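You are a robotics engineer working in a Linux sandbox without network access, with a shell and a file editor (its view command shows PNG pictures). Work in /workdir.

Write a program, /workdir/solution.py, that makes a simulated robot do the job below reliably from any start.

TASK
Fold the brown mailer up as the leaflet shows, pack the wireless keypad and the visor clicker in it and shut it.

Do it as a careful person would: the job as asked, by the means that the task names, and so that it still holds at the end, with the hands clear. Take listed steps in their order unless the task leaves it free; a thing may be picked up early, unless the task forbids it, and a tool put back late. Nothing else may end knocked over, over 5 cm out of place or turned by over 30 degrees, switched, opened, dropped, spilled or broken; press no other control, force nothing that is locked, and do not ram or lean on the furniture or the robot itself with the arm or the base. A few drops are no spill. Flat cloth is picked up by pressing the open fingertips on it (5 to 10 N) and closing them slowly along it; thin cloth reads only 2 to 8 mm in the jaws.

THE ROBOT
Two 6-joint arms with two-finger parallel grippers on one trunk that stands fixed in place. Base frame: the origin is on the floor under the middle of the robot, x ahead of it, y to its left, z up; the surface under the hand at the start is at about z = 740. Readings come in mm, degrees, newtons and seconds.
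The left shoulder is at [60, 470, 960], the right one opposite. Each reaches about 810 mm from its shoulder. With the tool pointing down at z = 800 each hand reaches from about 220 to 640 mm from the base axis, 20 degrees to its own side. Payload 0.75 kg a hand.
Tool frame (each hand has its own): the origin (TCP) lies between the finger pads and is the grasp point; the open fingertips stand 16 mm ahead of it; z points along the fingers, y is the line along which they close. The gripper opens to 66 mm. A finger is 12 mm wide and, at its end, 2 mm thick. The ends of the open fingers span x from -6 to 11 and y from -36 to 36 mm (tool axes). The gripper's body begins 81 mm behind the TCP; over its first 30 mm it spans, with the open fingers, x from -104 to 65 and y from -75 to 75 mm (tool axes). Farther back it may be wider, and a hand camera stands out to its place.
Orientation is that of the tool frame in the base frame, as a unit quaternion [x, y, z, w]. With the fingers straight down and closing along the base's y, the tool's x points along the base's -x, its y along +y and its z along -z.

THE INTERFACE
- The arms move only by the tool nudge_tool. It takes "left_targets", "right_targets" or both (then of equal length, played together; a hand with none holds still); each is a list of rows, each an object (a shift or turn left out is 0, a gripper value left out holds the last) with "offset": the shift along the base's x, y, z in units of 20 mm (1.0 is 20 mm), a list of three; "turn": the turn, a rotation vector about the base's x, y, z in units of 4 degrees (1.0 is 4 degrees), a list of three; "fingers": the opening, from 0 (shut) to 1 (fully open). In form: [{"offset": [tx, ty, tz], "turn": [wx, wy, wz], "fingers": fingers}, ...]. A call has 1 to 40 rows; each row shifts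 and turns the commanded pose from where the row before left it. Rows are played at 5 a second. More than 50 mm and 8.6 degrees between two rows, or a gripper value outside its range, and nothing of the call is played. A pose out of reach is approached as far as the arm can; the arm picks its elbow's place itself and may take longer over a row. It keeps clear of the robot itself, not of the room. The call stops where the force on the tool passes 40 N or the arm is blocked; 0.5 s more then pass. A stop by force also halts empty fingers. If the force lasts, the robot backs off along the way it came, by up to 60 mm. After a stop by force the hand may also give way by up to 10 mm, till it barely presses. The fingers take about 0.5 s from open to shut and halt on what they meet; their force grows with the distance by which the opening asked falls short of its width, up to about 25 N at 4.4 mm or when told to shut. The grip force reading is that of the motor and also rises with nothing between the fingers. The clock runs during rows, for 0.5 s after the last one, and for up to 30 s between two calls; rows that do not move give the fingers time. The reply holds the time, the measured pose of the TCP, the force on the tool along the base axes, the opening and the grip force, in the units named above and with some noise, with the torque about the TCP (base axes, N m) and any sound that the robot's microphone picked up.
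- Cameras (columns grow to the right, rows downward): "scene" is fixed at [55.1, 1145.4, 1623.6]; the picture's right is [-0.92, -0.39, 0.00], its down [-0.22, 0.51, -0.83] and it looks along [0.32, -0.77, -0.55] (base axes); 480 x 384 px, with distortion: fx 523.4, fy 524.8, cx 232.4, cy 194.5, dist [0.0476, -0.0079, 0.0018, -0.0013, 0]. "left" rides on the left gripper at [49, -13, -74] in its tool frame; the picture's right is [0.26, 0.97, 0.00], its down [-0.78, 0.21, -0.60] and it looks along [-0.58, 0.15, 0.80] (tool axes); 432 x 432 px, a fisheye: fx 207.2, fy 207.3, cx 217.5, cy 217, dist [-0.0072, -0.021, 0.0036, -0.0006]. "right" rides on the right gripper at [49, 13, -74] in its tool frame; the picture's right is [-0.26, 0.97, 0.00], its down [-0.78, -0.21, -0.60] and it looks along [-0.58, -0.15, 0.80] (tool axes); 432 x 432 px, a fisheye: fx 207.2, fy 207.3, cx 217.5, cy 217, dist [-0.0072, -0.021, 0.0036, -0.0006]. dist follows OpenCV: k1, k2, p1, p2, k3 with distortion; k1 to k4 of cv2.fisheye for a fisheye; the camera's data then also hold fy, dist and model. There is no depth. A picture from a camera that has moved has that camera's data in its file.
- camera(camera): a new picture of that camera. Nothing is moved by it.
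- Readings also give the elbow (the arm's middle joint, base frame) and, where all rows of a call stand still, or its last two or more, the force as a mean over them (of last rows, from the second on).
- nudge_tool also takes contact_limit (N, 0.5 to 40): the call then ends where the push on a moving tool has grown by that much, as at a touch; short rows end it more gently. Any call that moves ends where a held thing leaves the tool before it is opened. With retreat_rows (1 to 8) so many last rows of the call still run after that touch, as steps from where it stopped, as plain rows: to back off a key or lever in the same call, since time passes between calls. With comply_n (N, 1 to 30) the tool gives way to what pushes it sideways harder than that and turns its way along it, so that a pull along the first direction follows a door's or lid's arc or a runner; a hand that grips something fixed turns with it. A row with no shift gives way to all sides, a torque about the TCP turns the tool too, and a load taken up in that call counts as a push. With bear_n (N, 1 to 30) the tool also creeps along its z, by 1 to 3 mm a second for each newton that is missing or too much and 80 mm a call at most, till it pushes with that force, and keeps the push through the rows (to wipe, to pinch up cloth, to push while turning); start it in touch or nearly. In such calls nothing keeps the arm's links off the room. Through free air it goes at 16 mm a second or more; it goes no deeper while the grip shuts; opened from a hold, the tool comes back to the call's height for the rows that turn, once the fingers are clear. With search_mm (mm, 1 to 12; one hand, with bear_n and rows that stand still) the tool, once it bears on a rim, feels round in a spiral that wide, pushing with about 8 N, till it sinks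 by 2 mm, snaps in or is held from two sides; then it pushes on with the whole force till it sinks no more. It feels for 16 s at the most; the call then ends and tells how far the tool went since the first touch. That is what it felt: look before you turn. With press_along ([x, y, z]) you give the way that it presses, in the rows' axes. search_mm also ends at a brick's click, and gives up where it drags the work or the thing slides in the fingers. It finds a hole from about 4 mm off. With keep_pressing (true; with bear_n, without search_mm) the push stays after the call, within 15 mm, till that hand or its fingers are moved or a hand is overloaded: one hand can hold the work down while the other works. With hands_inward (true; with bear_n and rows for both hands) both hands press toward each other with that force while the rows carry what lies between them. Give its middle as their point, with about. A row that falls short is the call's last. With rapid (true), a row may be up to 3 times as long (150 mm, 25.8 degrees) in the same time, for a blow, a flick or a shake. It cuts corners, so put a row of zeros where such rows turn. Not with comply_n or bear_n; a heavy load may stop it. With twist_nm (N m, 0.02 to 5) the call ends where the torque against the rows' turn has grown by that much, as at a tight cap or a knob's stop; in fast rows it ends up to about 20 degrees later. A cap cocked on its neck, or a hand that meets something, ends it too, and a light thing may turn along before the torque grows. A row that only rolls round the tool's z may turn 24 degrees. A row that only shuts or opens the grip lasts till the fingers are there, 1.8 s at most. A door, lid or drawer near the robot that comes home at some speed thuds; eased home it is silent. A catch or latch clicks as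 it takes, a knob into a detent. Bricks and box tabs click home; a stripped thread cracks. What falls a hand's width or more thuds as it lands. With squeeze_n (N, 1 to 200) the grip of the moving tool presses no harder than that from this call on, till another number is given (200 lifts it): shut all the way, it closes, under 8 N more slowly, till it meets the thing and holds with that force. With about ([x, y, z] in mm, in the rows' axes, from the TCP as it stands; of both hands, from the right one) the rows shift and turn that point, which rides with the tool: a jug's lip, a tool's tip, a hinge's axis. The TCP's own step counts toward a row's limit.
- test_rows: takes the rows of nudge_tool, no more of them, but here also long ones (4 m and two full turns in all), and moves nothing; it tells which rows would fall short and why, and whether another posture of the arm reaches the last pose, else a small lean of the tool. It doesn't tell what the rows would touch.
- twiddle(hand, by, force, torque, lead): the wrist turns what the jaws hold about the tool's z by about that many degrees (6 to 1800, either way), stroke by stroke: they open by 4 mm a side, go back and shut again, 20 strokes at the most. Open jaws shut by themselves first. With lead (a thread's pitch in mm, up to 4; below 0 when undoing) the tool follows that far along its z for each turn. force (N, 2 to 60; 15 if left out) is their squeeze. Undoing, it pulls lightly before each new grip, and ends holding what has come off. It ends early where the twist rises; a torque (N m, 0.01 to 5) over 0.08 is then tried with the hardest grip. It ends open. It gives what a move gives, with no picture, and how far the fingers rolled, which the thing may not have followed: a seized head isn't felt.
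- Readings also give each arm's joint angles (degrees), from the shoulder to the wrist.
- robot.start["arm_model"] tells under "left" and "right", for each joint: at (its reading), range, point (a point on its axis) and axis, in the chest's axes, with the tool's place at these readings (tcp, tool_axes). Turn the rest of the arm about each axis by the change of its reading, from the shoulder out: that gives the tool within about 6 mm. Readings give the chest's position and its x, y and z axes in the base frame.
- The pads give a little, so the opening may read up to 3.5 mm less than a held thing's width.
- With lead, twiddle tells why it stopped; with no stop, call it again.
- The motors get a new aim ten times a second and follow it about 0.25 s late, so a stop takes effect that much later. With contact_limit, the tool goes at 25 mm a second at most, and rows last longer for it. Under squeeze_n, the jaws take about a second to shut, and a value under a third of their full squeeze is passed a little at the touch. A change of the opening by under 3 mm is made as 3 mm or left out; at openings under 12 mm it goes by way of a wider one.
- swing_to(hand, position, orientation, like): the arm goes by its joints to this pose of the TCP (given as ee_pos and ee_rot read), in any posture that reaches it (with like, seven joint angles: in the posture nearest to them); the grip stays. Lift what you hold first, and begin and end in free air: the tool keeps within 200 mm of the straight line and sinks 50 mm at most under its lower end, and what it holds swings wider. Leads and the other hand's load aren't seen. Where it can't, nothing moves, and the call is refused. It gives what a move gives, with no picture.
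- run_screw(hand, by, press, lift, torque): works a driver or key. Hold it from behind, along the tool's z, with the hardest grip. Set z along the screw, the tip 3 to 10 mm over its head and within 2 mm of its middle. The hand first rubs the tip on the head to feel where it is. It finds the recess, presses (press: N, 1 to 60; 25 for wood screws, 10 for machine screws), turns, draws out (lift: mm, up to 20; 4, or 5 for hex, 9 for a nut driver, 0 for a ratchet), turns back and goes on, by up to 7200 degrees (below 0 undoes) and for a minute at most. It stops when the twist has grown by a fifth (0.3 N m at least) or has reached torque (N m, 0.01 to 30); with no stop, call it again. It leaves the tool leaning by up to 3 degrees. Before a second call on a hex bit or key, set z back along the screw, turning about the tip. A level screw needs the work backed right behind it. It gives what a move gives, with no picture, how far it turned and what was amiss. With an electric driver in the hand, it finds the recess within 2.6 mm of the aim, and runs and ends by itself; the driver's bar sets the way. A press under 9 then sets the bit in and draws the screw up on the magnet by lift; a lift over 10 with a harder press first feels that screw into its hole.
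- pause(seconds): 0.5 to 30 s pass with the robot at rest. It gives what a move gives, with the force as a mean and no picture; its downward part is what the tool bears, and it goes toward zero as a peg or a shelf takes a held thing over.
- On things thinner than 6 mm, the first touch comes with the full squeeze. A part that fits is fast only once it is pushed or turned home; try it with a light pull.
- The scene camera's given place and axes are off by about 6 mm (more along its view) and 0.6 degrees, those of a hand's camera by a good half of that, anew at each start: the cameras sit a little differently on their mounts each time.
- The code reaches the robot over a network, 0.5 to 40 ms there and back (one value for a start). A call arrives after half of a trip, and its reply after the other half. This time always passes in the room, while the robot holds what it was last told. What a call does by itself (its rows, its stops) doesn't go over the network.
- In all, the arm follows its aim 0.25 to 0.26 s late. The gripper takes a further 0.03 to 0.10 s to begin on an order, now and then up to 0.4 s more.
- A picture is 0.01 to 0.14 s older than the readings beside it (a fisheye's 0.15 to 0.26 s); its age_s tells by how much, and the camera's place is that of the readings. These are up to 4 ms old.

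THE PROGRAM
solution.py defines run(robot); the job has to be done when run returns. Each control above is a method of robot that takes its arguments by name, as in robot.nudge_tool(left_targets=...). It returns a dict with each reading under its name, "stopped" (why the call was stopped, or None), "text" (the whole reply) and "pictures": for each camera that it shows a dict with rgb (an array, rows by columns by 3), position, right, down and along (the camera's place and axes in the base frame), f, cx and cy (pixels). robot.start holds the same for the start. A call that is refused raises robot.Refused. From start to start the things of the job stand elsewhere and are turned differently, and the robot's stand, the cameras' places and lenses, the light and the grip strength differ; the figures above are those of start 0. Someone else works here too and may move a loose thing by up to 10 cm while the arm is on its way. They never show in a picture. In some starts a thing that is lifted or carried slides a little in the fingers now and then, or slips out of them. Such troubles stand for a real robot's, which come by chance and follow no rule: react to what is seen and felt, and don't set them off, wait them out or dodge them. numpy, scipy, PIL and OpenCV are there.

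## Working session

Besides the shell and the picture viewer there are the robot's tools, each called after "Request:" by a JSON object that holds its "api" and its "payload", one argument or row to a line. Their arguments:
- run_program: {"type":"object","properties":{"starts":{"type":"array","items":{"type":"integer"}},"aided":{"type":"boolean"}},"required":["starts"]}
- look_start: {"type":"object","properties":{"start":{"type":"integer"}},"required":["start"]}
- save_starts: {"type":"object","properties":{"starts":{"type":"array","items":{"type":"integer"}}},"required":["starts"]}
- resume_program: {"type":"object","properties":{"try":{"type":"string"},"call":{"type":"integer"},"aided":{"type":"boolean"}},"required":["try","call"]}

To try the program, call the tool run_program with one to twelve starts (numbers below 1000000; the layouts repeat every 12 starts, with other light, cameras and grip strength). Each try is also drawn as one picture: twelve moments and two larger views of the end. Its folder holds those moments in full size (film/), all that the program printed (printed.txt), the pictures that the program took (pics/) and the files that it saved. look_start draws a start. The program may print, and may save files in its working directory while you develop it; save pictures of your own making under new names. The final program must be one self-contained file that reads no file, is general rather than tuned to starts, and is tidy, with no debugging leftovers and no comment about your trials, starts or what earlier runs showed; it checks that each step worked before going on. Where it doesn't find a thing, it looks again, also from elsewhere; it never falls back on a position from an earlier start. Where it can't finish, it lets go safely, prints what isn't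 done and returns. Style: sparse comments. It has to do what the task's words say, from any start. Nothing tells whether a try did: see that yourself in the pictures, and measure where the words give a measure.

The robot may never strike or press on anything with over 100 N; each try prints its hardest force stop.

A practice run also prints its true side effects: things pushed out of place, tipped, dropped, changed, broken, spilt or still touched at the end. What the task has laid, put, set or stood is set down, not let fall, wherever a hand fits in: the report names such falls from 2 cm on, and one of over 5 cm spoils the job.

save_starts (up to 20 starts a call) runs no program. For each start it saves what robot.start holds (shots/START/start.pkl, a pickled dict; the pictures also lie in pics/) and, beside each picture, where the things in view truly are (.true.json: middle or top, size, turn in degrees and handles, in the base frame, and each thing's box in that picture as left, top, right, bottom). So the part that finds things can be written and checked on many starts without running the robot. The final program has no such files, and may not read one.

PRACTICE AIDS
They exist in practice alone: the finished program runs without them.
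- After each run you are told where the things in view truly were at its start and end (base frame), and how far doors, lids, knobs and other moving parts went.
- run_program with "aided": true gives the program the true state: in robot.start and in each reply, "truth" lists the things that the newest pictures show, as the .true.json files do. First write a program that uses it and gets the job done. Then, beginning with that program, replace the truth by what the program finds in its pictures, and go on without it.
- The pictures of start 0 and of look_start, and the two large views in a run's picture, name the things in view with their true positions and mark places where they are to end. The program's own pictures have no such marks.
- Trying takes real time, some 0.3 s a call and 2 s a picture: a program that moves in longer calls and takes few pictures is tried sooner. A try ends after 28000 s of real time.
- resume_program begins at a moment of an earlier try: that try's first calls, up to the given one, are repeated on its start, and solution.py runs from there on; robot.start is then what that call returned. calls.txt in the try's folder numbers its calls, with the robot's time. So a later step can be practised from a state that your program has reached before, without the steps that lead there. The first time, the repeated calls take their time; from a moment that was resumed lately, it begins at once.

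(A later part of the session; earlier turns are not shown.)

```bash
cd /workdir && cat src/d_arms.py src/g_world.py
```

```text
# ---------------------------------------------------------------- the arms

STIFFNESS = np.array([2.8, 3.9, 5, 3, 3, 3])  # N m per degree
LAG = np.array([[-0.22, -0.1, -0.55, -0.05, -0.35, -0.25], [0.06, 0.8, 0.0, 0.2, 0.2, 0.15]])  # degrees, each way
SAG = np.array([[0, 0.29, 0, 0.8, 0, 0], [0, 0.13, 0, 0.42, 0, 0]])  # degrees per N m of weight, each way


class Arm:
    """One arm: its calibration, the pose that it is told and the lag of its joints."""

    SPREAD = np.array([3, 3, 3, 4, 4, 4, 8, 8, 6, 3.5, 3.5, 8, 0.35, 0.35, 0.35])

    def __init__(self, hand, reply):
        self.hand = hand
        self.error = np.zeros(15)  # joint zeros, shift of the foot, camera mount
        self.lag = LAG.copy()
        self.way = np.zeros(6)
        self.push = np.zeros(3)  # the force that the fingertips are to exert
        self.opening = 66.0
        self.load = []  # what it carries: solids with their poses in the tool's frame
        self.holding = False  # whether it is keeping the mailer down
        self.lost = False  # whether a stop has left the commanded pose in doubt
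        self.update(reply)
        self.told = self.read
        self.goal = self.q

    def update(self, reply):
        h = self.hand
        self.read = pose(reply[h + "_ee_pos"], Rotation.from_quat(reply[h + "_ee_rot"]).as_matrix())
        self.angles = np.delete(np.array(reply[h + "_joint angles"], float), 2)
        self.width = reply[h + "_grip_width"]
        self.force = np.array(reply.get(h + "_mean force", reply[h + "_ft_force"]), float)

    def corrected(self, read, angles, error):
        nominal, true = forward(self.hand, angles), forward(self.hand, angles + error[:6])
        return pose(read[:3, 3] + (true - nominal)[:3, 3] + error[6:9], true[:3, :3] @ nominal[:3, :3].T @ read[:3, :3])

    @property
    def T(self):
        return self.corrected(self.read, self.angles, self.error)

    @property
    def q(self):
        found = self.postures(self.T)
        return min(found, key=lambda q: np.abs(q - self.angles).sum()) if found else self.angles

    @property
    def target(self):
        return self.pose_at(self.goal)

    def pose_at(self, q):
        return shifted(forward(self.hand, q + self.error[:6]), self.error[6:9])

    def postures(self, T):
        return [q - self.error[:6] for q in postures(self.hand, shifted(T, -self.error[6:9]))]

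    def solve(self, T, margin=2.0):
        """The joint readings for a true pose, with the wrist bent down and clear of its singularity."""
        for q in self.postures(T)[:1]:
            if q[4] > 8 + margin and np.all(q > Q_LOW + margin) and np.all(q < Q_HIGH - margin):
                return q
        return None

    def stiffness(self):
        """Newtons per millimetre at the fingertips."""
        T, points, axes = chain(self.hand, self.goal)
        levers = np.cross(axes, at(T, TIP) - points)
        return inv(np.radians(levers.T / STIFFNESS) @ levers / 1000 + 0.3 * np.eye(3))

    def lead(self, q, way):
        T, points, axes = chain(self.hand, q)
        masses = ((0.9, 1, points[1:3].mean(0)), (0.8, 2, points[3]), (0.2, 3, points[4]), (0.8, 5, at(T, (0, 0, -110))))
        weight = sum(9.81e-3 * kg * np.cross(points - p, axes)[:, 2] * (np.arange(6) <= last) for kg, last, p in masses)
        lag = self.lag + SAG * weight
        load = np.cross(axes, at(T, TIP) - points) @ self.push / 1000 / STIFFNESS
        told = q + load + np.where(way == 0, lag.mean(0), np.where(way < 0, lag[0], lag[1]))
        return forward(self.hand, np.clip(told, Q_LOW + 0.5, Q_HIGH - 0.5))


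def rows_between(A, B):
    return int(max(norm(B[:3, 3] - A[:3, 3]) / 48, norm(turn_of(B @ inv(A))) / 8.3)) + 1


class Hands:
    """Moves both arms in true coordinates."""

    def __init__(self, robot):
        self.robot, self.reply, self.clicks = robot, robot.start, 0
        self.arms = {h: Arm(h, robot.start) for h in HANDS}

    def __getitem__(self, hand):
        return self.arms[hand]

    def take(self, reply):
        self.reply = reply
        self.clicks += reply["text"].count("click")
        for arm in self.arms.values():
            arm.update(reply)

    def swing(self, hand, q):
        arm = self[hand]
        T = arm.lead(q, np.zeros(6))
        try:
            self.take(self.robot.swing_to(hand=hand, position=T[:3, 3].tolist(), like=np.insert(q, 2, 0).tolist(),
                                          orientation=Rotation.from_matrix(T[:3, :3]).as_quat().tolist()))
        except self.robot.Refused:
            return False
        arm.told, arm.goal, arm.way, arm.lost = T, q, np.zeros(6), False
        return True

    def send(self, told, still=0, openings=(), **options):
        """Plays lists of commanded poses, going on where card slipping off a finger has ended a call."""
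        first, count = 0, max(map(len, told.values()))
        for _ in range(8):
            rows, owners, now = {h: [] for h in told}, [], {h: self[h].told for h in told}
            for i in range(first, count):
                to = {h: path[min(i, len(path) - 1)] for h, path in told.items()}
                n = max(rows_between(now[h], to[h]) for h in told)
                for h in told:
                    self[h].opening = float(openings[h][i]) if h in openings else self[h].opening
                    rows[h] += n * [{"offset": ((to[h] - now[h])[:3, 3] / (20 * n)).tolist(),
                                     "turn": (turn_of(to[h] @ inv(now[h])) / (4 * n)).tolist(),
                                     "fingers": self[h].opening / 66}]
                now, owners = to, owners + n * [i]
            ended = self.play({h: rows[h] + still * [{"fingers": self[h].opening / 66}] for h in told}, options)
            if ended is None:
                for h in told:
                    self[h].told = now[h]
                return self.ease()
            first = owners[min(ended, len(owners) - 1)]
        raise Trouble("the hands keep being stopped")

    def play(self, rows, options):
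        """Returns the number of the row in which the rows ended early, if they did."""
        for i in range(0, max(map(len, rows.values())), 40):
            before = {h: self[h].read for h in HANDS}
            self.take(self.robot.nudge_tool(**{h + "_targets": r[i:i + 40] for h, r in rows.items()}, **options))
            if "out of reach" in self.reply["text"] or self.reply["stopped"] and "left the tool" not in self.reply["text"]:
                self.lose_track()
            if self.reply["stopped"]:
                for h in HANDS:
                    self.take_up(h, None if h in rows else before[h])
                row = re.search(r"in row (\d+)", self.reply["text"])
                return i + (int(row[1]) - 1 if row else 39)
        return None

    def take_up(self, hand, before):
        """A stop sets both commanded poses to the measured ones; an idle hand is put back as it was."""
        arm = self[hand]
        arm.lost = True
        if before is None:
            push, arm.push = arm.push, np.zeros(3)
            arm.told, arm.push = arm.lead(arm.q, np.zeros(6)), push
        elif arm.push.any():
            step = {"offset": ((arm.told - before)[:3, 3] / 60).tolist(), "turn": (turn_of(arm.told @ inv(before)) / 12).tolist()}
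            self.take(self.robot.nudge_tool(**{hand + "_targets": 3 * [step]}))

    def lose_track(self):
        for arm in self.arms.values():
            arm.goal, arm.way, arm.push, arm.holding, arm.lost = arm.q, np.zeros(6), np.zeros(3), False, True
            arm.told = arm.lead(arm.goal, arm.way)
        raise Trouble("a hand is blocked")

    def ease(self):
        """A press grows as it lasts; this keeps a holding hand's well under the force that stops the robot."""
        for h, arm in self.arms.items():
            if arm.holding and norm(arm.force) > 31 and arm.push[2] < -9:
                arm.push = arm.push + min(norm(arm.force) - 27, 8) / 1.3 * UP
                self.send({h: [arm.lead(arm.goal, arm.way)]})

    def wait(self, seconds):
        for _ in range(int(np.ceil(seconds / 4))):
            self.take(self.robot.pause(seconds=min(seconds, 4)))
            if self.reply["stopped"]:
                self.lose_track()
            self.ease()

    def run(self, paths, still=0, pushes=(), **options):
        """Follows lists of joint readings, leading each joint by its friction. Pushes are forces along the way."""
        told = {}
        for h, path in paths.items():
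            arm, told[h] = self[h], []
            last = arm.goal
            for i, q in enumerate(path):
                arm.push = pushes[h][i] if h in pushes else arm.push
                moved = np.abs(q - last) > 0.08
                arm.way = np.where(moved, np.sign(q - last), arm.way)
                last = np.where(moved, q, last)
                told[h].append(arm.lead(q, arm.way))
            arm.goal = path[-1]
        self.send(told, still, **options)

    def joint_path(self, hand, poses):
        path = [self[hand].solve(T, 0.5) for T in poses]
        if any(q is None for q in path):
            raise Trouble(f"the {hand} arm cannot reach")
        return path

    def line(self, hand, T, step=15.0, start=None):
        A = self[hand].target if start is None else start
        n = int(max(norm((T - A)[:3, 3]) / step, norm(turn_of(T @ inv(A))) / min(6.0, step))) + 1
        return [between(A, T, (i + 1) / n) for i in range(n)]

    def follow(self, hand, poses, still=0, **options):
        self.run({hand: self.joint_path(hand, poses)}, still, **options)

    def move(self, hand, T, step=15.0, still=0, **options):
        self.follow(hand, self.line(hand, T, step), still, **options)

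    def arc(self, hand, q, start=None):
        start = self[hand].goal if start is None else start
        n = int(np.max(np.abs(q - start) * (1.8, 1.8, 1.8, 1, 1, 1)) / 7) + 1
        return [start + (q - start) * (i + 1) / n for i in range(n)]

    def miss(self, hand):
        return norm(at(self[hand].T, TIP) - at(self[hand].target, TIP))

    def settle(self, hand, within=1.0, tries=5):
        """Works the friction out of a hand that is in free air."""
        arm = self[hand]
        for _ in range(tries):
            if norm(arm.force) > 25:
                raise Trouble(f"the {hand} hand meets something")
            if self.miss(hand) < within or norm(arm.force) > 19:
                break
            miss = arm.goal - arm.q
            for j in np.flatnonzero(arm.way):
                k = int(arm.way[j] > 0)
                arm.lag[k, j] += np.clip(0.8 * miss[j], -0.7, 0.7) * (j not in (3, 5))
            arm.lag = np.clip(arm.lag, LAG - 1.2, LAG + 1.2)
            arm.way = np.where(np.abs(miss) > (0.05, 0.06, 0.07, 0.3, 0.15, 0.5), np.sign(miss), 0)
            self.send({hand: [arm.lead(arm.goal, arm.way)]}, 1)
        arm.way = np.zeros(6)
        self.send({hand: [arm.lead(arm.goal, arm.way)]})

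    def touch(self, hand, way=-UP, most=16):
        """Creeps on till the fingertips are held back. Returns whether they were."""
        arm, start = self[hand], self[hand].target
        for step in range(2, most + 1, 2):
            self.follow(hand, [shifted(start, step * way)])
            if (at(arm.target, TIP) - at(arm.T, TIP)) @ way > 2.8:
                return True
        return False

    def press(self, hand, newtons, holding=False):
        """Bears down where the hand is now."""
        arm = self[hand]
        arm.goal, arm.way, arm.push, arm.holding = arm.q, np.array([0, np.sign(newtons), 0, 0, 0, 0]), -newtons * UP, holding
        self.send({hand: [between(arm.told, arm.lead(arm.goal, arm.way), t) for t in (0.5, 1)]}, 1)

    def grip(self, hand, opening, **options):
        self[hand].opening = opening
        self.send({hand: [self[hand].told]}, 3, **options)
        return self[hand].width

    def look(self, camera):
        view = View(self.robot.camera(camera=camera)["pictures"][camera])
        view.camera = camera
        if camera in HANDS:
            arm = self[camera]
            view.read, view.angles = arm.read, arm.angles
            view.T = self.camera_pose(view, arm.error)
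        return view

    def camera_pose(self, view, error):
        tool = self[view.camera].corrected(view.read, view.angles, error)
        return tool @ inv(view.read) @ view.given @ small(error[9:])


# ---------------------------------------------------- moving in free air

PLATE_X, PLATE_Z = 188.0, 850.0
PARK = np.array([25, 5, 95, 0, 75, 25.0])
LOOKOUTS = np.array([(235, -40, 225), (85, -88, 245)], float)  # the right hand's, in the mailer's frame


class World:
    """What is known of the table top, and ways through it."""

    def __init__(self, hands):
        self.hands = hands
        self.M, self.angles = None, {}
        self.obstacles = {}
        self.contents = {}  # the packed items' poses in the mailer's frame
        self.spot = None  # where the mailer belongs, once it has been brought there

    def frames(self, **more):
        return unfold(self.M, {**self.angles, **more})

    def room(self, hand, other=None):
        """A function that gives the clearance of a posture from the furniture and the other arm."""
        arm, mate = self.hands[hand], self.hands[OTHER[hand]]
        fixed = list(self.obstacles.values()) + (arm_parts(mate, mate.goal) if other is None else other)
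        fixed += [(BLOCKS[name], self.M @ place) for name, place in self.contents.items()]
        points = surface(fixed)

        def clearance(parts):
            P = surface(parts)
            plate = np.maximum(P[:, 0] - PLATE_X, P[:, 2] - PLATE_Z).min()
            return min(plate, surface(parts[2:])[:, 2].min() - TABLE, gap_to(parts, points), gap_to(fixed, P))

        return clearance

    def lookout(self, hand, k=0):
        """A posture from which a hand's camera sees the whole mailer."""
        arm, room, card = self.hands[hand], self.room(hand), card_points(self.frames())
        for shift in ((0, 0, 0), (0, -30, 10), (35, 0, 10), (30, -40, 30), (-40, -40, 30)) * (self.spot is not None):
            eye, middle = at(self.M, np.array([LOOKOUTS[k] + shift, (70, -33, 0)]) * (SIDE[hand], 1, 1))
            q = arm.solve(pose(eye, aim(middle - eye, (0, 1, 0))), 4)
            if q is not None and min(room(arm_parts(arm, q, 66)), gap_to(arm_parts(arm, q, 66), card)) > 22:
                return q
        return PARK

    def clearance(self, hand):
        """A function that gives the clearance of a posture from everything."""
        arm, room, card = self.hands[hand], self.room(hand), card_points(self.frames())

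        def clearance(q):
            parts = arm_parts(arm, q)
            return min(room(parts), gap_to(parts, card), surface(parts[:2])[:, 2].min() - TABLE)

        return clearance

    def way_out(self, hand, q, margin=14.0):
        """Postures that lead from one in a tight place to one with room, by the roomiest of some straight ways."""
        arm, clearance = self.hands[hand], self.clearance(hand)
        T, best, most = arm.pose_at(q), [q], min(clearance(q), 0) - 3
        for up, back, x, y in product((1, 0), (0, 1), (0, -0.35, 0.35), (0, -0.5, -1.1, 0.4)) if clearance(q) < margin else ():
            way, path, gaps = up * UP - back * T[:3, 2] + self.M[:3, :2] @ (x, y), [q], []
            for far in range(8, 130, 8) if way.any() else ():
                path.append(arm.solve(shifted(T, far * unit(way))))
                gaps.append(-np.inf if path[-1] is None else clearance(path[-1]))
                worth = min(np.add(gaps, 3.0 * 0.5 ** np.arange(len(gaps)))) - far / 60
                if worth < most or path[-1] is None:
                    break
                if gaps[-1] > margin + 3:
                    best, most = path, worth
                    break
        return best

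    def route(self, hand, start, q, margin):
        """Postures that lead to one through free air, or None. Two trees of them grow till they meet."""
        arm, clearance = self.hands[hand], self.clearance(hand)

        def apart(a, b):
            return np.abs((b - a) * (9, 9, 7, 3, 4, 2)).sum()

        def free(a, b):
            n = int(apart(a, b) / 14) + 1
            for t in sorted(np.arange(1, n + 1) / n, key=lambda t: (t * 8) % 1):
                p = a + t * (b - a)
                if clearance(p) < min([margin] + [gap - 2 + 0.15 * apart(p, end) for end, gap in ends]):
                    return False
            return True

        def near(q):
            T = arm.pose_at(q)
            way = rng.uniform(0, 90) * UP - rng.uniform(0, 70) * T[:3, 2] + rng.normal(0, min(tries * 1.5, 45), 3)
            return arm.solve(shifted(T, way * rng.choice((0.4, 1))))

        rng, ends = np.random.default_rng(0), [(end, clearance(end)) for end in (start, q)]
        if free(start, q):
            return [q]
        forth, back = [[start]], [[q]]
        for tries in range(160):
            mine, theirs = (forth, back) if tries % 2 == 0 else (back, forth)
            branch = mine[rng.integers(len(mine))]
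            via = near(branch[-1])
            if via is not None and tries > 12 and rng.random() < 0.4:
                via += rng.random() * (PARK - via) * (1, 1, 1, 1, 1, 0)
            if via is not None and free(branch[-1], via):
                mine.append(branch + [via])
                link = next((other for other in theirs[:1] + theirs[:0:-1][:5] if free(via, other[-1])), None)
                if link:
                    return (mine[-1] + link[::-1] if mine is forth else link + mine[-1][::-1])[1:]
        return None

    def travel(self, hand, q, margin=14.0, still=0):
        H, arm = self.hands, self.hands[hand]
        arm.lag += 0.25 * (LAG - arm.lag)
        out, into = [arm.goal], [q]
        route = self.route(hand, arm.goal, q, margin) or self.route(hand, arm.goal, q, 7.0)
        if not route:
            out, into = self.way_out(hand, arm.goal), self.way_out(hand, q)[::-1]
            route = self.route(hand, out[-1], into[0], 10.0) or self.route(hand, out[-1], into[0], 1.0)
        if not route:
            raise Trouble(f"the {hand} hand finds no free way")
        legs = [H.arc(hand, b, a) + [b] for a, b in zip(out[-1:] + route, route)]  # a row at rest keeps a corner from being cut
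        H.run({hand: out[1:] + sum(legs, []) + into[1:]}, still)
        if arm.lost:
            H.swing(hand, q)
```

```bash
cd /workdir && cat src/j_look.py src/k_move.py; cat dev/harness.py dev/x.py dev/lg.py
```

```text
# ---------------------------------------------------------- keeping track

SURVEY = np.array([(55, 8, 74, 0, 92, 55), (42, 0, 85, 0, 58, 25), (30, -3, 90, 0, 80, 30), (5, -3, 90, 0, 80, 5)], float)
BLOCKS = {name: Solid((0, -w / 2, w / 2, -l / 2, l / 2), (h, -w / 2, w / 2, -l / 2, l / 2), step=8.0)
          for name, ((w, l, h), _) in ITEMS.items()}


# The shapes in which a side wall and the lid come to rest.
SHAPES = {"right outer": [side_angles(row) for row in ((3, 2, 8), (48, 4, 15), (50, 36, 14), (52, 52, 62), (90, 88, 92))],
          "tuck": [{"lid": lid, "tuck": tuck} for lid, tuck in ((9, 66), (52, 70), (90, 89))]}


def showing_blank(views, place):
    """Those views whose cameras can be located against the flat blank."""
    frames, good = unfold(on_table(*place), {}), []
    for view in views:
        believed = view.T
        count, share = locate_camera(view, frames)
        view.T = believed
        good += [view] * bool(count > 90 and share > 0.6)
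    return good


class Watcher(Folder):
    """Finding the things and following the mailer's shape."""

    table, scene, locked = None, None, ()

    def look_round(self, shift=0.0):
        H, views = self.hands, []
        for q in SURVEY - (shift, 0, 0, 0, 0, shift):
            H.run({h: H.arc(h, q) for h in HANDS}, 2)
            views += [H.look(h) for h in HANDS]
        return views

    def calibrate_on(self, views, place):
        place, residual = calibrate(self.hands, showing_blank(views, place), place)
        for view in views:
            view.T = self.hands.camera_pose(view, self.hands[view.camera].error)
        self.M = on_table(*place)
        self.table, leaflet = find_table(views, self.M)
        self.obstacles["leaflet"] = ROUND_LEAFLET, leaflet
        return place, residual

    def survey(self):
        """Finds the blank, the table, the leaflet and the items, and calibrates the arms on the blank."""
        H = self.hands
        for h in HANDS:
            H.swing(h, np.r_[min(H[h].angles[0], 50), SURVEY[-1, 1:5], min(H[h].angles[5], 50)])
        for shift in (0, 8, 25):
            views = self.look_round(shift)
            guesses = sorted(map(guess_blank, views[:6]), reverse=True)
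            place = next((place for _, place in guesses if len(showing_blank(views, place)) >= 3), None)
            if place is None:
                continue
            place, _ = self.calibrate_on(views, place)
            for h in HANDS:
                room = self.room(h)
                for q in viewpoints(H[h], self.M, 9, lambda q: room(arm_parts(H[h], q)) > 24):
                    self.travel(h, q, 22)
                    H.send({h: [H[h].told]}, 1)
                    views.append(H.look(h))
                self.travel(h, PARK, 22)
            place, residual = self.calibrate_on(views, place)
            print('calibrated', place, round(residual, 2), len(views))  # DEV
            if residual < 0.55 and len(showing_blank(views[8:], place)) >= 11:
                for name in ITEMS:
                    self.note(name, find_item(name, views))
                return
        raise Trouble("the flat mailer is not to be seen")

    def note(self, name, place):
        self.obstacles.pop(name, None)
        if place is not None:
            self.obstacles[name] = BLOCKS[name], on_table(*place)

    def whereabouts(self, name):
        """Where an item was last seen; if it is lost, it is sought all over the table."""
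        for shift in (0, 20):
            if name not in self.obstacles:
                for h in HANDS:
                    self.travel(h, SURVEY[-1])
                self.note(name, find_item(name, self.look_round(shift)))
        if name not in self.obstacles:
            raise Trouble(f"the {name} is not to be seen")
        return self.obstacles[name][1]

    def views(self, closely=False):
        """Pictures from where the hands are and from the scene camera; closely, first from above the front."""
        H, views = self.hands, []
        if closely:
            self.look_from(self.worker, self.lookout(self.worker, 1))
            views.append(H.look(self.worker))
            self.park(self.worker)
        views += [H.look(h) for h in HANDS]
        if self.scene is not None:
            views.append(H.look("scene"))
            views[-1].T = self.scene
        things = list(self.obstacles.values()) + [(BLOCKS[name], self.M @ place) for name, place in self.contents.items()]
        for view in views:
            weigh(view, self.table, things)
        return views

    def state(self, shape=()):
        angles = {**self.angles, **self.mirrored(dict(shape))}
        return np.array([*self.M[:2, 3], heading(self.M[:, 0])] + [angles.get(name, 0.0) for name in CREASES])

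    def see_blank(self):
        """Finds the flat blank anew, and the scene camera's place by it."""
        self.scene, flat = None, np.zeros(len(CREASES))
        views, spread = self.views(), np.r_[10, 10, 5, flat + 0.1]
        fits = [fit_mailer(views, [self.state()], spread)]
        if fits[0][1] < 0.6:
            fits += [fit_mailer(views, [np.r_[guess_blank(view)[1], flat]], spread) for view in views]
        x, share = max(fits, key=lambda fit: fit[1])
        if share < 0.4:
            raise Trouble("the flat mailer is not to be seen")
        self.M = on_table(*x[:3])
        scene = self.hands.look("scene")
        count, share = locate_camera(scene, self.frames(), 12)
        self.scene = scene.T if count > 120 and share > 0.55 else None
        print('blank', self.M[:2, 3], round(heading(self.M[:, 0]), 1), 'scene', count, round(share, 2))  # DEV

    def see(self, *free, closely=False, unsure=False, parked=True):
        """Measures the mailer's place and its creases; the free ones may be far from where they are expected."""
        self.park(*[h for h in HANDS if parked and not self.hands[h].push.any()])
        priors = [self.state()] + [self.state(shape) for name in free if unsure for shape in SHAPES.get(name, ())]
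        doubt = 35.0 if unsure and len(priors) == 1 else 18.0
        fixed = [name for name in CREASES if name.split()[0] in self.locked and "wing" not in name]
        views, creases = self.views(closely), np.array([doubt if self.named(name) in free else 0.3 if name in fixed else 3.0 for name in CREASES])
        x, share = fit_mailer(views, priors, np.r_[5, 5, 2.5, creases])
        for spread in (np.r_[18, 18, 8, creases], np.r_[5, 5, 2.5, 2 * creases + 6], np.r_[45, 45, 16, creases]):
            if share < 0.55:
                x, share = max((x, share), fit_mailer(views, priors, spread), key=lambda fit: fit[1])
        self.share = share  # DEV
        if share < 0.3:
            raise Trouble("the mailer is not to be seen")
        self.M, self.angles = on_table(*x[:3]), dict(zip(CREASES, x[3:]))

    def astray(self, target, mm=12.0, degrees=3.5):
        miss = inv(target) @ self.M
        return norm(miss[:2, 3]) > mm or abs(heading(miss[:, 0])) > degrees


# ------------------------------------------- moving the blank and the items

SPOT = np.array([388.0, -22.0, -91.0])  # where both arms reach all of the blank's flaps
OUTLINE = RIM_POINT[::3]
SLIDE_POINTS = (125, 0), (70, -10), (112, 85), (100, 178), (40, 175)
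BARE_SPOT = {"clicker": -11.0, "keypad": 42.0}  # where, along its top, an item has no keys

# A point of the crease, the flap's way and length, the angle that it is lifted to, the hand's stance and its push.
BACK_HOOK = (99, HALF_Y, 0), (0, 1, 0), 58, 40, (0, -90), 14
FRONT_HOOK = (-22, -HALF_Y, 0), (0, -1, 0), 61, 58, (0, -90), 14
SIDE_HOOK = (HALF_X, 0, 0), (1, 0, 0), 126.5, 48, (0, 90), 8


def low_hand_points():
    """Where the hands come close to the table while they fold."""
    poses = [fork_pose(0, 66, x, 44) for x in (150, 110, 72)]
    poses += [hook_pose(crease, way, stance, 0, length + 12) for crease, way, length, _, stance, _ in (BACK_HOOK, FRONT_HOOK, SIDE_HOOK)]
    P = np.vstack([surface(hand_parts(T, 66)) for T in poses])
    P = P[P[:, 2] < 27] * (1, 1, 0)
    return np.vstack([P, P[np.abs(P[:, 1]) < 50] * (-1, 1, 1)])


def outward(hand, point, tilt, swivel=0.0, roll=0.0):
    """The tool, leaning away from its shoulder."""
    return lean(tilt, heading(point - shoulder(hand)) + swivel * SIDE[hand], roll * SIDE[hand])


def nearer_hand(place):
    return min(HANDS, key=lambda hand: norm(place[:3, 3] - shoulder(hand)))


def grip_pose(name, flip, pitch, cant=0.0, along=0.0, depth=11.0):
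    """The tool across an item's width, in the item's frame."""
    R = rot(1, cant) @ rot(2, 90 + flip) @ DOWN @ rot(1, pitch)
    return tip_at(rot(2, flip) @ (0, along, ITEMS[name][0][2] - depth), R)


class Mover(Watcher):
    """Making room to work."""

    held = None  # the item that was last picked up, and the shape of the grip

    def on_top(self, points):
        return depth_in(self.table, points[..., :2])

    def work_spot(self):
        """The place near the ideal one that is best for the leaflet and the table's edges."""
        leaflet = self.obstacles["leaflet"][1]
        elbowroom = np.array([(x, 135, 110) for x in range(-330, 331, 30)])
        crease, way, length, top, stance, _ = BACK_HOOK
        farthest = hook_pose(crease, way, stance, top, length + 7)
        ear = surface(hand_parts(ear_pose({"back": 73, "right back ear": 0}, "right back ear", (-16, -10, -45)), 0)) * (-1, 1, 1)

        def cost(shift):
            M = on_table(*(SPOT + shift))
            card, arms, hand = [LEAFLET.gap(leaflet, at(M, P)) for P in (OUTLINE, elbowroom, ear)]
            walls = self.on_top(at(M, [(-84, 0, 0), (84, 0, 0), (0, -40, 0)])).min()
            fork = self.on_top(at(M, [(150, 100, 0), (190, 180, 0)])).min()
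            q = self.hands["right"].solve(M @ farthest)
            elbow = 0 if q is None else q[2]
            short = np.maximum([(20 - card) / 4, (10 - arms) / 18, (16 - hand) / 5, (45 - walls) / 15, (30 - fork) / 15, (36 - elbow) / 5], 0)
            return (short ** 2).sum() + (np.divide(shift, (13, 28, 2.5)) ** 2).sum()

        return on_table(*(SPOT + min(product(range(-18, 15, 4), range(-24, 43, 6), (-4, -2, 0, 2)), key=cost)))

    def slide_path(self, target):
        """Places of the blank on its way to a target, clear of the leaflet and well on the table."""
        leaflet, ts = self.obstacles["leaflet"][1], np.linspace(0, 1, 17)

        def path(bulge):
            return [shifted(between(self.M, target, t), sin(180 * t) * bulge) for t in ts]

        def cost(bulge):
            places = path(bulge)[1:-1]
            gap = min(LEAFLET.gap(leaflet, at(M, OUTLINE)) for M in places)
            support = min(self.on_top(at(M, (0, 30, 0))) for M in places)
            return norm(bulge) + 8 * max(15 - gap, 0) + 3 * max(60 - support, 0)

        return path(min((rot(2, a) @ (r, 0, 0) for r in (0, 20, 40, 70) for a in range(0, 360, 45)), key=cost))

    def slide(self, path):
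        """Drags the flat blank with a fingertip of each hand."""
        H, places, offers = self.hands, path[::4], {}
        self.employ("right")
        for h in HANDS:
            room, offers[h] = self.room(h, []), []
            cards = [P[P[:, 2] > TABLE + 9] for P in (card_points(unfold(M, self.angles)) for M in places)]
            for xy, tilt, swivel, roll in stances(SLIDE_POINTS, (20, 33, 45), (0, 35), (0, 30, -30)):
                point = np.array([SIDE[h] * xy[0], xy[1], CARD])
                R = outward(h, at(places[2], point), tilt, swivel, roll)
                poses = [tip_against(at(M, point), -UP, R) for M in places]
                flat = abs(cast(self.frames(), at(self.M, point + 300 * UP), -UP[None])[0][0] - 300) < 4
                if flat and min(self.on_top(at(M, point)) for M in places) > 15 and all(H[h].solve(T, 5) is not None for T in poses):
                    parts = [arm_parts(H[h], H[h].solve(T), 0) for T in poses]
                    if min(*map(room, parts), *map(gap_to, parts, cards)) > 8 and abs(R[2, 1]) < 0.5:
                        offers[h].append((point, R, parts))
        for pair in stances(*[range(len(offers[h])) for h in HANDS]):
            (a, _, left), (b, _, right) = grips = [offers[h][i] for h, i in zip(HANDS, pair)]
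            if norm(a - b) > 160 and all(gap_between(A, B) > 20 for A, B in zip(left, right)):
                break
        else:
            raise Trouble("the hands cannot slide the mailer")
        print('slide', a, b, pair)  # DEV
        for h, (point, R, _) in zip(HANDS, grips):
            self.bear(h, self.planned(tip_against(at(self.M, point), -UP, R)), 15)
        start = {h: H[h].target for h in HANDS}
        steps = path[1:] if self.astray(path[-1], 50, 15) else path[4::4]
        tips = {h: np.array([at(M @ inv(self.M) @ start[h], TIP) for M in [self.M] + steps]) for h in HANDS}
        H.run({h: H.joint_path(h, [tip_at(tip, start[h][:3, :3]) for tip in tips[h][1:]]) for h in HANDS}, 2,
              {h: 6 * unit(np.diff(tips[h], axis=0)) - 15 * UP for h in HANDS})
        for _ in range(2):
            misses = {h: (tips[h][-1] - at(H[h].T, TIP)) * (1, 1, 0) for h in HANDS}
            pushes = {h: H[h].push * (1, 1, 0) + 0.7 * (H[h].stiffness() @ misses[h]) * (1, 1, 0) for h in HANDS}
            H.run({h: [H[h].goal] for h in HANDS}, 2, {h: [f * min(1, 12 / norm(f)) - 15 * UP] for h, f in pushes.items()})
        print('  slid', [at(H[h].T, TIP) - tips[h][-1] for h in HANDS])  # DEV
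        self.M = path[-1]
        for h in HANDS:
            self.let_go(h)
        self.park(*HANDS)

    def make_room(self):
        """Brings the blank to where it can be folded, setting aside what lies in the way."""
        target = self.work_spot()
        print('spot', target[:2, 3], round(heading(target[:, 0]), 1))  # DEV
        for tries in range(8):
            self.see_blank()
            there = not self.astray(target, *np.multiply((7, 2), max(1, tries / 2.5)))
            path = [self.M] if there else self.slide_path(target)
            if not self.clear(path):
                if there:
                    self.spot = target
                    return self.see()
                self.slide(path)
        raise Trouble("the mailer cannot be brought within reach")

    def clear(self, path):
        """Sets aside the items that the blank or the hands would meet. Returns whether there were any."""
        busy = np.vstack([card_points(unfold(M, {}))[::2] for M in path] + [at(path[-1], low_hand_points())])
        busy[:, 2], views, moved = TABLE + 5, [self.hands.look(h) for h in HANDS], False
        for name in ITEMS:
            place = find_item(name, views, self.whereabouts(name)[:2, 3])
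            if place is not None:
                self.note(name, place)
            if BLOCKS[name].gap(self.whereabouts(name), busy) < 9:
                self.set_aside(name, busy)
                moved = True
        return moved

    def grips(self, name, place, hand, shapes):
        """The ways in which a hand can take an item that lies at a place."""
< truncated lines 297-310 >
...uts(name)
            del self.obstacles[name]
            shape = next(self.grips(name, place, hand, shapes), None)
            self.obstacles[name] = BLOCKS[name], place
            if shape is None:
                self.draw_near(name, hand)
                continue
            H.grip(hand, 66.0)
            self.travel(hand, H[hand].solve(shifted(place @ grip_pose(name, *shape), 65 * UP)))
            H.settle(hand, 3.0, 2)
            self.note(name, find_item(name, [H.look(hand)], place[:2, 3]))
            now = self.obstacles.get(name, (None, None))[1]
            if now is None or norm((now - place)[:2, 3]) > 12 or abs(heading((inv(place) @ now)[:, 0])) > 8:
                continue
            T = now @ grip_pose(name, *shape)
            H.move(hand, shifted(T, 22 * UP))
            H.settle(hand, 1.5, 3)
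            H.move(hand, T, 6)
            H.settle(hand, 1.5, 2)
            H.grip(hand, 0.0)
            H.move(hand, shifted(T, 12 * UP), 6)
            if abs(H[hand].width + 1.5 - width) < 4.5:
                H[hand].load = [(self.obstacles.pop(name)[0], inv(grip_pose(name, shape[0], shape[1], 0, *shape[3:])))]
                self.held = name, shape
                return shape
            H.move(hand, T, 6)
            H.grip(hand, 66.0)
            H.move(hand, shifted(T, 50 * UP))
        raise Trouble(f"the {name} cannot be picked up")

    def carry(self, hand, name, T):
        """Takes a held item to a pose of the tool. Returns whether it is still held."""
        H = self.hands
        H.move(hand, shifted(H[hand].target, 25 * UP), 8)
        self.travel(hand, H.joint_path(hand, [T])[0])
        if H.grip(hand, 0.0) < ITEMS[name][0][0] - 8:
            H[hand].load = []
        return bool(H[hand].load)

    def set_aside(self, name, busy):
        hand = nearer_hand(self.whereabouts(name))
        self.pick(name, hand, stances((0, 180), (0, 12, -12, 24, -24), (0, 8, -8)))
        self.put_down(hand, busy)
        self.park(hand)

    def put_down(self, hand, busy=np.zeros((0, 3))):
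        """Sets the item in a hand on a free part of the table."""
        H, (name, shape) = self.hands, self.held
        block, others, start = BLOCKS[name], surface(list(self.obstacles.values())), H[hand].target[:2, 3]
        busy, spots = np.vstack([busy, card_points(self.frames())]), []
        busy[:, 2] = TABLE + 5
        for x, y, yaw in product(range(230, 680, 12), range(-500, 600, 12), range(0, 180, 30)):
            place = on_table(x, y, yaw)
            far = norm(place[:2, 3] - shoulder(hand)[:2])
            if far < 600 and self.on_top(place[:3, 3]) > 30:
                gap = min(block.gap(place, busy[norm(busy - place[:3, 3], axis=1) < 95]), block.gap(place, others) - 10)
                if gap > 11:
                    overhang = max(-self.on_top(at(place, block.points)).min(), -20)
                    spots.append((norm(place[:2, 3] - start) - 9 * gap + 5 * overhang + 4 * max(far - 550, 0), (x, y, yaw)))
        shapes = [(flip, shape[1], 0, *shape[3:]) for flip in (0, 180)]
        spot, shape = next(((spot, shape) for _, spot in sorted(spots) for shape in self.bare_grips(name, on_table(*spot), hand, shapes)),
                           (None, shape))
        T = H[hand].target if spot is None else on_table(*spot) @ grip_pose(name, *shape)
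        print('aside', name, spot, shape)  # DEV
        if spot is None or self.carry(hand, name, shifted(T, 30 * UP)):
            H.move(hand, shifted(T, 5 * UP), 6)
            H.touch(hand)
            self.release(hand, 66.0)
            H.move(hand, shifted(T, 50 * UP))
            self.note(name, spot)

    def bare_grips(self, name, place, hand, shapes):
        load, self.hands[hand].load = self.hands[hand].load, []
        found = list(self.grips(name, place, hand, shapes))
        self.hands[hand].load = load
        return found

    def release(self, hand, opening):
        self.hands.press(hand, 0)
        self.hands.grip(hand, opening)
        self.hands[hand].load = []

    def draw_near(self, name, hand):
        """Drags an item by its top to where a hand can take it."""
        H, place, block = self.hands, self.whereabouts(name), BLOCKS[name]
        point, start = at(place, (0, BARE_SPOT[name], block.high[2])), place[:3, 3]
        del self.obstacles[name]
        things = np.vstack([surface(list(self.obstacles.values())), card_points(self.frames())])
        now = block.gap(place, things)
        shapes = stances((0, 180), (0, 12, -12))
        for r, way in product(range(40, 260, 20), range(0, 360, 15)):
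            step = rot(2, way) @ (r, 0, 0)
            if (self.on_top(start + step) > 45 and all(block.gap(shifted(place, t * step), things) > min(now, 12) - 1 for t in (0.3, 0.6, 1))
                    and all(any(self.grips(name, shifted(place, t * step) @ pose(R=rot(2, a)), hand, shapes)) for t, a in ((0.8, 0), (1, 15), (1, -15)))):
                break
        else:
            raise Trouble(f"the {name} is out of reach")

        def plan(*stance):
            return [(self.planned(tip_against(point + t * step, -UP, outward(hand, point, *stance))), {}) for t in (0, 0.5, 1)]

        first, _, last = plan(*self.choose(hand, stances((30, 42, 54, 10, 62, -18), (0, 25, -25), (0, 25, -25)), plan, enough=12))
        print('draw', name, step)  # DEV
        self.bear(hand, first[0], 5)
        H.move(hand, shifted(H[hand].target, step), 8)
        self.let_go(hand)
        self.obstacles[name] = block, shifted(place, step)
# ---- dev harness
import os, pickle, threading, time, sys, builtins, traceback
np.set_printoptions(precision=1, suppress=True, linewidth=200)
ODDS = 30
LOG = None
def print(*a, loud=False, **k):
    if LOG is None or loud: builtins.print(*a, **k)
    if LOG is not None: builtins.print(*a, file=LOG, flush=True, **k)
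class Spy:
    """wraps the robot: watchdog, call count, truth, picture log"""
    def __init__(s, robot):
        s.r = robot; s.start = robot.start; s.Refused = robot.Refused; s.n = 0; s.truth = {}; s.t = time.time(); s.log = []; s.last = robot.start; s.odd = 0
        s.note(robot.start)
        def dog():
            while True:
                time.sleep(5)
                if time.time() - s.t > 400: builtins.print('WATCHDOG', flush=True); os._exit(3)
        threading.Thread(target=dog, daemon=True).start()
    def note(s, r):
        for t in r.get('truth', []) or []: s.truth[t['name'].replace('brown mailer ', '')] = dict(t, call=s.n)
    def __getattr__(s, name):
        def f(**kw):
            try: r = getattr(s.r, name)(**kw)
            except s.Refused as e: print(f'  [{s.n}] REFUSED', str(e)[:200]); raise
            s.n += 1; s.t = time.time(); s.note(r); assert s.n < 6000
            if name != 'camera' and name != 'test_rows':
                s.last = r
                with open('forces.txt', 'a') as g: g.write(f"{s.n} {r['time']:.0f} {name[:5]} {''.join(h[0] for h in HANDS if h + '_targets' in kw)} " + ' | '.join(f"{np.array(r[h + '_ee_pos'])} F {np.array(r[h + '_ft_force'])} {norm(r[h + '_ft_force']):.0f} w {r[h + '_grip_width']}" for h in HANDS) + ' ' + '>'.join(f.name for f in traceback.extract_stack()[-6:-1]) + '\n')
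                odd = [l for l in r['text'].split('\n') if l.split(':')[0].replace(' ', '_') not in KNOWN and 'joints allow' not in l and 'stops so far' not in l]
                if odd: print(f'  [{s.n}] ODD', '; '.join(odd)[:170]); s.odd += bool(r['stopped']); assert s.odd < ODDS, 'too odd'
            return r
        return f
    def M(s):
        m = s.truth['brown mailer']; return on_table(*m['centre'][:2], m['yaw'])
    def angles(s, since=-99):
        return {SHORT(k): t['now'] for k, t in s.truth.items() if 'now' in t and t['call'] > since}
    def brief(s):
        if 'brown mailer' not in s.truth: return ''
        m = s.truth['brown mailer']
        now = {'box': f"{m['centre'][0]:.0f},{m['centre'][1]:.0f},{m['yaw']:.0f}", **{ABBR(SHORT(k)): round(t['now']) for k, t in sorted(s.truth.items()) if 'now' in t}}
        old = s.__dict__.get('shown', {}); s.shown = now
        return (f"TILT {m['tilt']} " if m.get('tilt') else '') + ' '.join(f'{k}={v}' for k, v in now.items() if v != old.get(k, 0))
def SHORT(k): return k.replace(' wall top', ' top').replace(' wall', '').replace('lid wing', 'wing').replace(' flap', '')
def ABBR(k): return k.replace('left ', 'L').replace('right ', 'R').replace('front ear', 'fe').replace('back ear', 'be')
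KNOWN = {'time', 'chest_position', 'chest_axes'} | {h + '_' + k for h in HANDS for k in ('ee_pos', 'ee_rot', 'ft_force', 'moment', 'grip_width', 'finger_force', 'joint_angles', 'elbow', 'mean_force')}
def state(W, h, tip=TIP):
    a = W.hands[h]; Mi = inv(W.frame)
    return f"{h[0]} tip {at(Mi @ a.T, tip)} aim {at(Mi @ a.target, tip)} F {Mi[:3,:3] @ a.force} w {a.width}"
def caller(depth=2): return sys._getframe(depth).f_code.co_name
class Dev(Job):
    G = None; TRUE = False
    def keep(self, V, tag, **kw):
        R = self.hands.robot; aided = 'brown mailer' in R.truth
        if self.G is None and aided: self.G = self.M @ inv(R.M())
        rec = dict(tag=tag, n=R.n, views=[(v.camera, v.n, v.T) for v in V], M=self.M, angles=dict(self.angles), worker=self.worker, true=R.angles(V[0].n - 1), stale=R.angles(), trueM=self.G @ R.M() if aided else None,
                   arms={h: (self.hands[h].q, self.hands[h].width, self.hands[h].error) for h in HANDS}, items={k: R.truth[k] for k in ('wireless keypad', 'visor clicker') if k in R.truth}, G=self.G, **kw)
        with open('sees.pkl', 'ab') as f: pickle.dump(rec, f)
        return rec
    def views(self, *a):
        V = super().views(*a); self.seen = V
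        return V
    def failed(self, e):
        print('   ^ at', self.hands.robot.n, [f.name for f in traceback.extract_tb(e.__traceback__)][1:])
        self.fails = getattr(self, 'fails', 0) + 1; assert self.fails < 14, 'too many failures'
        self.snap('failed', ('left', 'right', 'scene'))
    def snap(self, tag, cams=None):
        H = self.hands; V = [H.look(c) for c in cams or (self.worker, 'scene')]
        for v in V:
            if v.camera == 'scene' and self.scene is not None: v.T = self.scene
        self.keep(V, tag, free=()); print(f'[{H.robot.n}] {tag}:', H.robot.brief(), '|', state(self, self.worker)); mark(self)
    def see(self, *free, **kw):
        R = self.hands.robot; before = self.M, dict(self.angles); err = None
        try: super().see(*free, **kw)
        except Trouble as e:
            if 'to be seen' not in str(e): raise
            err = e
        now = self.M, self.angles; self.M, self.angles = before
        rec = self.keep(self.seen, caller(), free=[self.named(n) for n in free], kw=kw, got=now, share=self.share, contents=dict(self.contents), obstacles={k: v[1] for k, v in self.obstacles.items()}); self.M, self.angles = now
        off = {k: a for k, a in rec['true'].items() if abs(self.angles.get(k, 0) - a) > (13 if k.split()[-1] in ('top', 'inner', 'ear') else 5)}
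        D = np.eye(4) if rec['trueM'] is None else inv(rec['trueM']) @ self.M
        print(f'[{R.n}] {caller()}:', R.brief(), '| saw', ' '.join(f'{ABBR(self.named(n))}={self.angle(n):.0f}' for n in free), f'{self.share:.2f}',
              'OFF ' + ' '.join(f'{ABBR(k)}={self.angles.get(k, 0):.0f}/{a:.0f}' for k, a in off.items()) if off else '', f'FIT {D[:2,3]} {heading(D[:,0]):.1f}' if norm(D[:2,3]) > 3.5 or abs(heading(D[:,0])) > 1.7 else '')
        if rec['trueM'] is not None:
            assert R.truth['brown mailer'].get('tilt', 0) < 40, 'box tipped'
            bad = {k: a for k, a in off.items() if abs(self.angles.get(k, 0) - a) > 22}
            if self.TRUE and (bad or err or norm(D[:2, 3]) > 9): print('  CORRECTED'); self.angles.update(rec['true']); self.M = rec['trueM']; err = None
        mark(self)
        if err: raise err
    def see_blank(self):
        super().see_blank(); R = self.hands.robot
        if 'brown mailer' in R.truth: self.G = self.M @ inv(R.M())
def mark(W, name=None):
    R = W.hands.robot; n = R.n + W.base; os.makedirs('m', exist_ok=True)
    d = {k: v for k, v in W.__dict__.items() if k not in ('hands', 'obstacles', 'seen', 'base')}
    pickle.dump(dict(arms={h: {k: v for k, v in W.hands[h].__dict__.items() if k != 'load'} for h in HANDS}, n=n, world=d, obstacles={k: v[1] for k, v in W.obstacles.items()}, truth=R.truth, clicks=W.hands.clicks), open(f'm/{n}.pkl', 'wb'))
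    if name: print(f'MARK {name} call {n} t {R.last["time"]:.0f} cpu {time.process_time():.0f}')
_look = Hands.look
def look(self, camera):
    v = _look(self, camera); v.n = self.robot.n; return v
Hands.look = look
def begin(robot, path=None, quiet=True, cls=None):
    global LOG
    if quiet: LOG = open('log.txt', 'w')
    R = Spy(robot); H = Hands(R); W = (cls or Dev)(H); W.base = 0
    import re; W.start = int((re.findall(r'start(\d+)', os.getcwd()) or [-1])[-1]); print(os.getcwd())
    if path:
        C = pickle.load(open(path, 'rb')); W.base = C['n']; W.__dict__.update(C['world']); H.clicks = C['clicks']
        for h in HANDS: H[h].__dict__.update(C['arms'][h]); H[h].lag = np.clip(H[h].lag, LAG - 1.2, LAG + 1.2)
        W.obstacles = {k: (BLOCKS.get(k, ROUND_LEAFLET), T) for k, T in C['obstacles'].items()}
        R.truth = {k: dict(t, call=-9) for k, t in C['truth'].items()}; R.n = W.base; W.base = 0
    return R, H, W
def play(W, first=0, last=99):
    R = W.hands.robot
    for k, step in enumerate(W.steps()):
        if first <= k <= last:
            try: ok = W.attempt(*step)
            except Exception as e:
                print(traceback.format_exc()[-900:]); print(f'CRASH {e!r} in', [f.name for f in traceback.extract_tb(e.__traceback__)][1:], loud=True); ok = False
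            if not ok: print(f'FAILED step {k} {step[0]} at call {R.n + W.base} t {R.last["time"]:.0f}', loud=True); return False
            mark(W, str(k))
    print(f'done, t {R.last["time"]:.0f} cpu {time.process_time():.0f} stops {R.odd} retries {getattr(W, "fails", 0)}', loud=True); return True
def inbox(W, name):
    R = W.hands.robot; t = R.truth[{'clicker': 'visor clicker', 'keypad': 'wireless keypad'}[name]]
    return at(inv(R.M()), t['centre']), round(wrap(t['yaw'] - R.truth['brown mailer']['yaw'])), t.get('tilt'), t['call']
def run(robot):
    R,H,W=begin(robot)
    play(W)
import sys,glob,re
# usage: lg.py run [starts|all] [regex] : show logs
run=int(sys.argv[1]);st=sys.argv[2] if len(sys.argv)>2 else 'all';pat=sys.argv[3] if len(sys.argv)>3 else '.'
for d in sorted(glob.glob(f'/workdir/runs/{run:03d}_start*'),key=lambda d:int(d.split('start')[1])%12):
    n=d.split('start')[1]
    if st!='all' and n not in st.split(','): continue
    try: L=[l.rstrip() for l in open(d+'/log.txt') if re.search(pat,l)]
    except FileNotFoundError: continue
    L=[re.sub(r'np\.\w+\(([^)]*)\)',r'\1',l) for l in L]
    print(f'== {n} (L{int(n)%12})',*( ['; '.join(l.strip() for l in L)] if pat!='.' else ['\n'+'\n'.join(L)]))
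```

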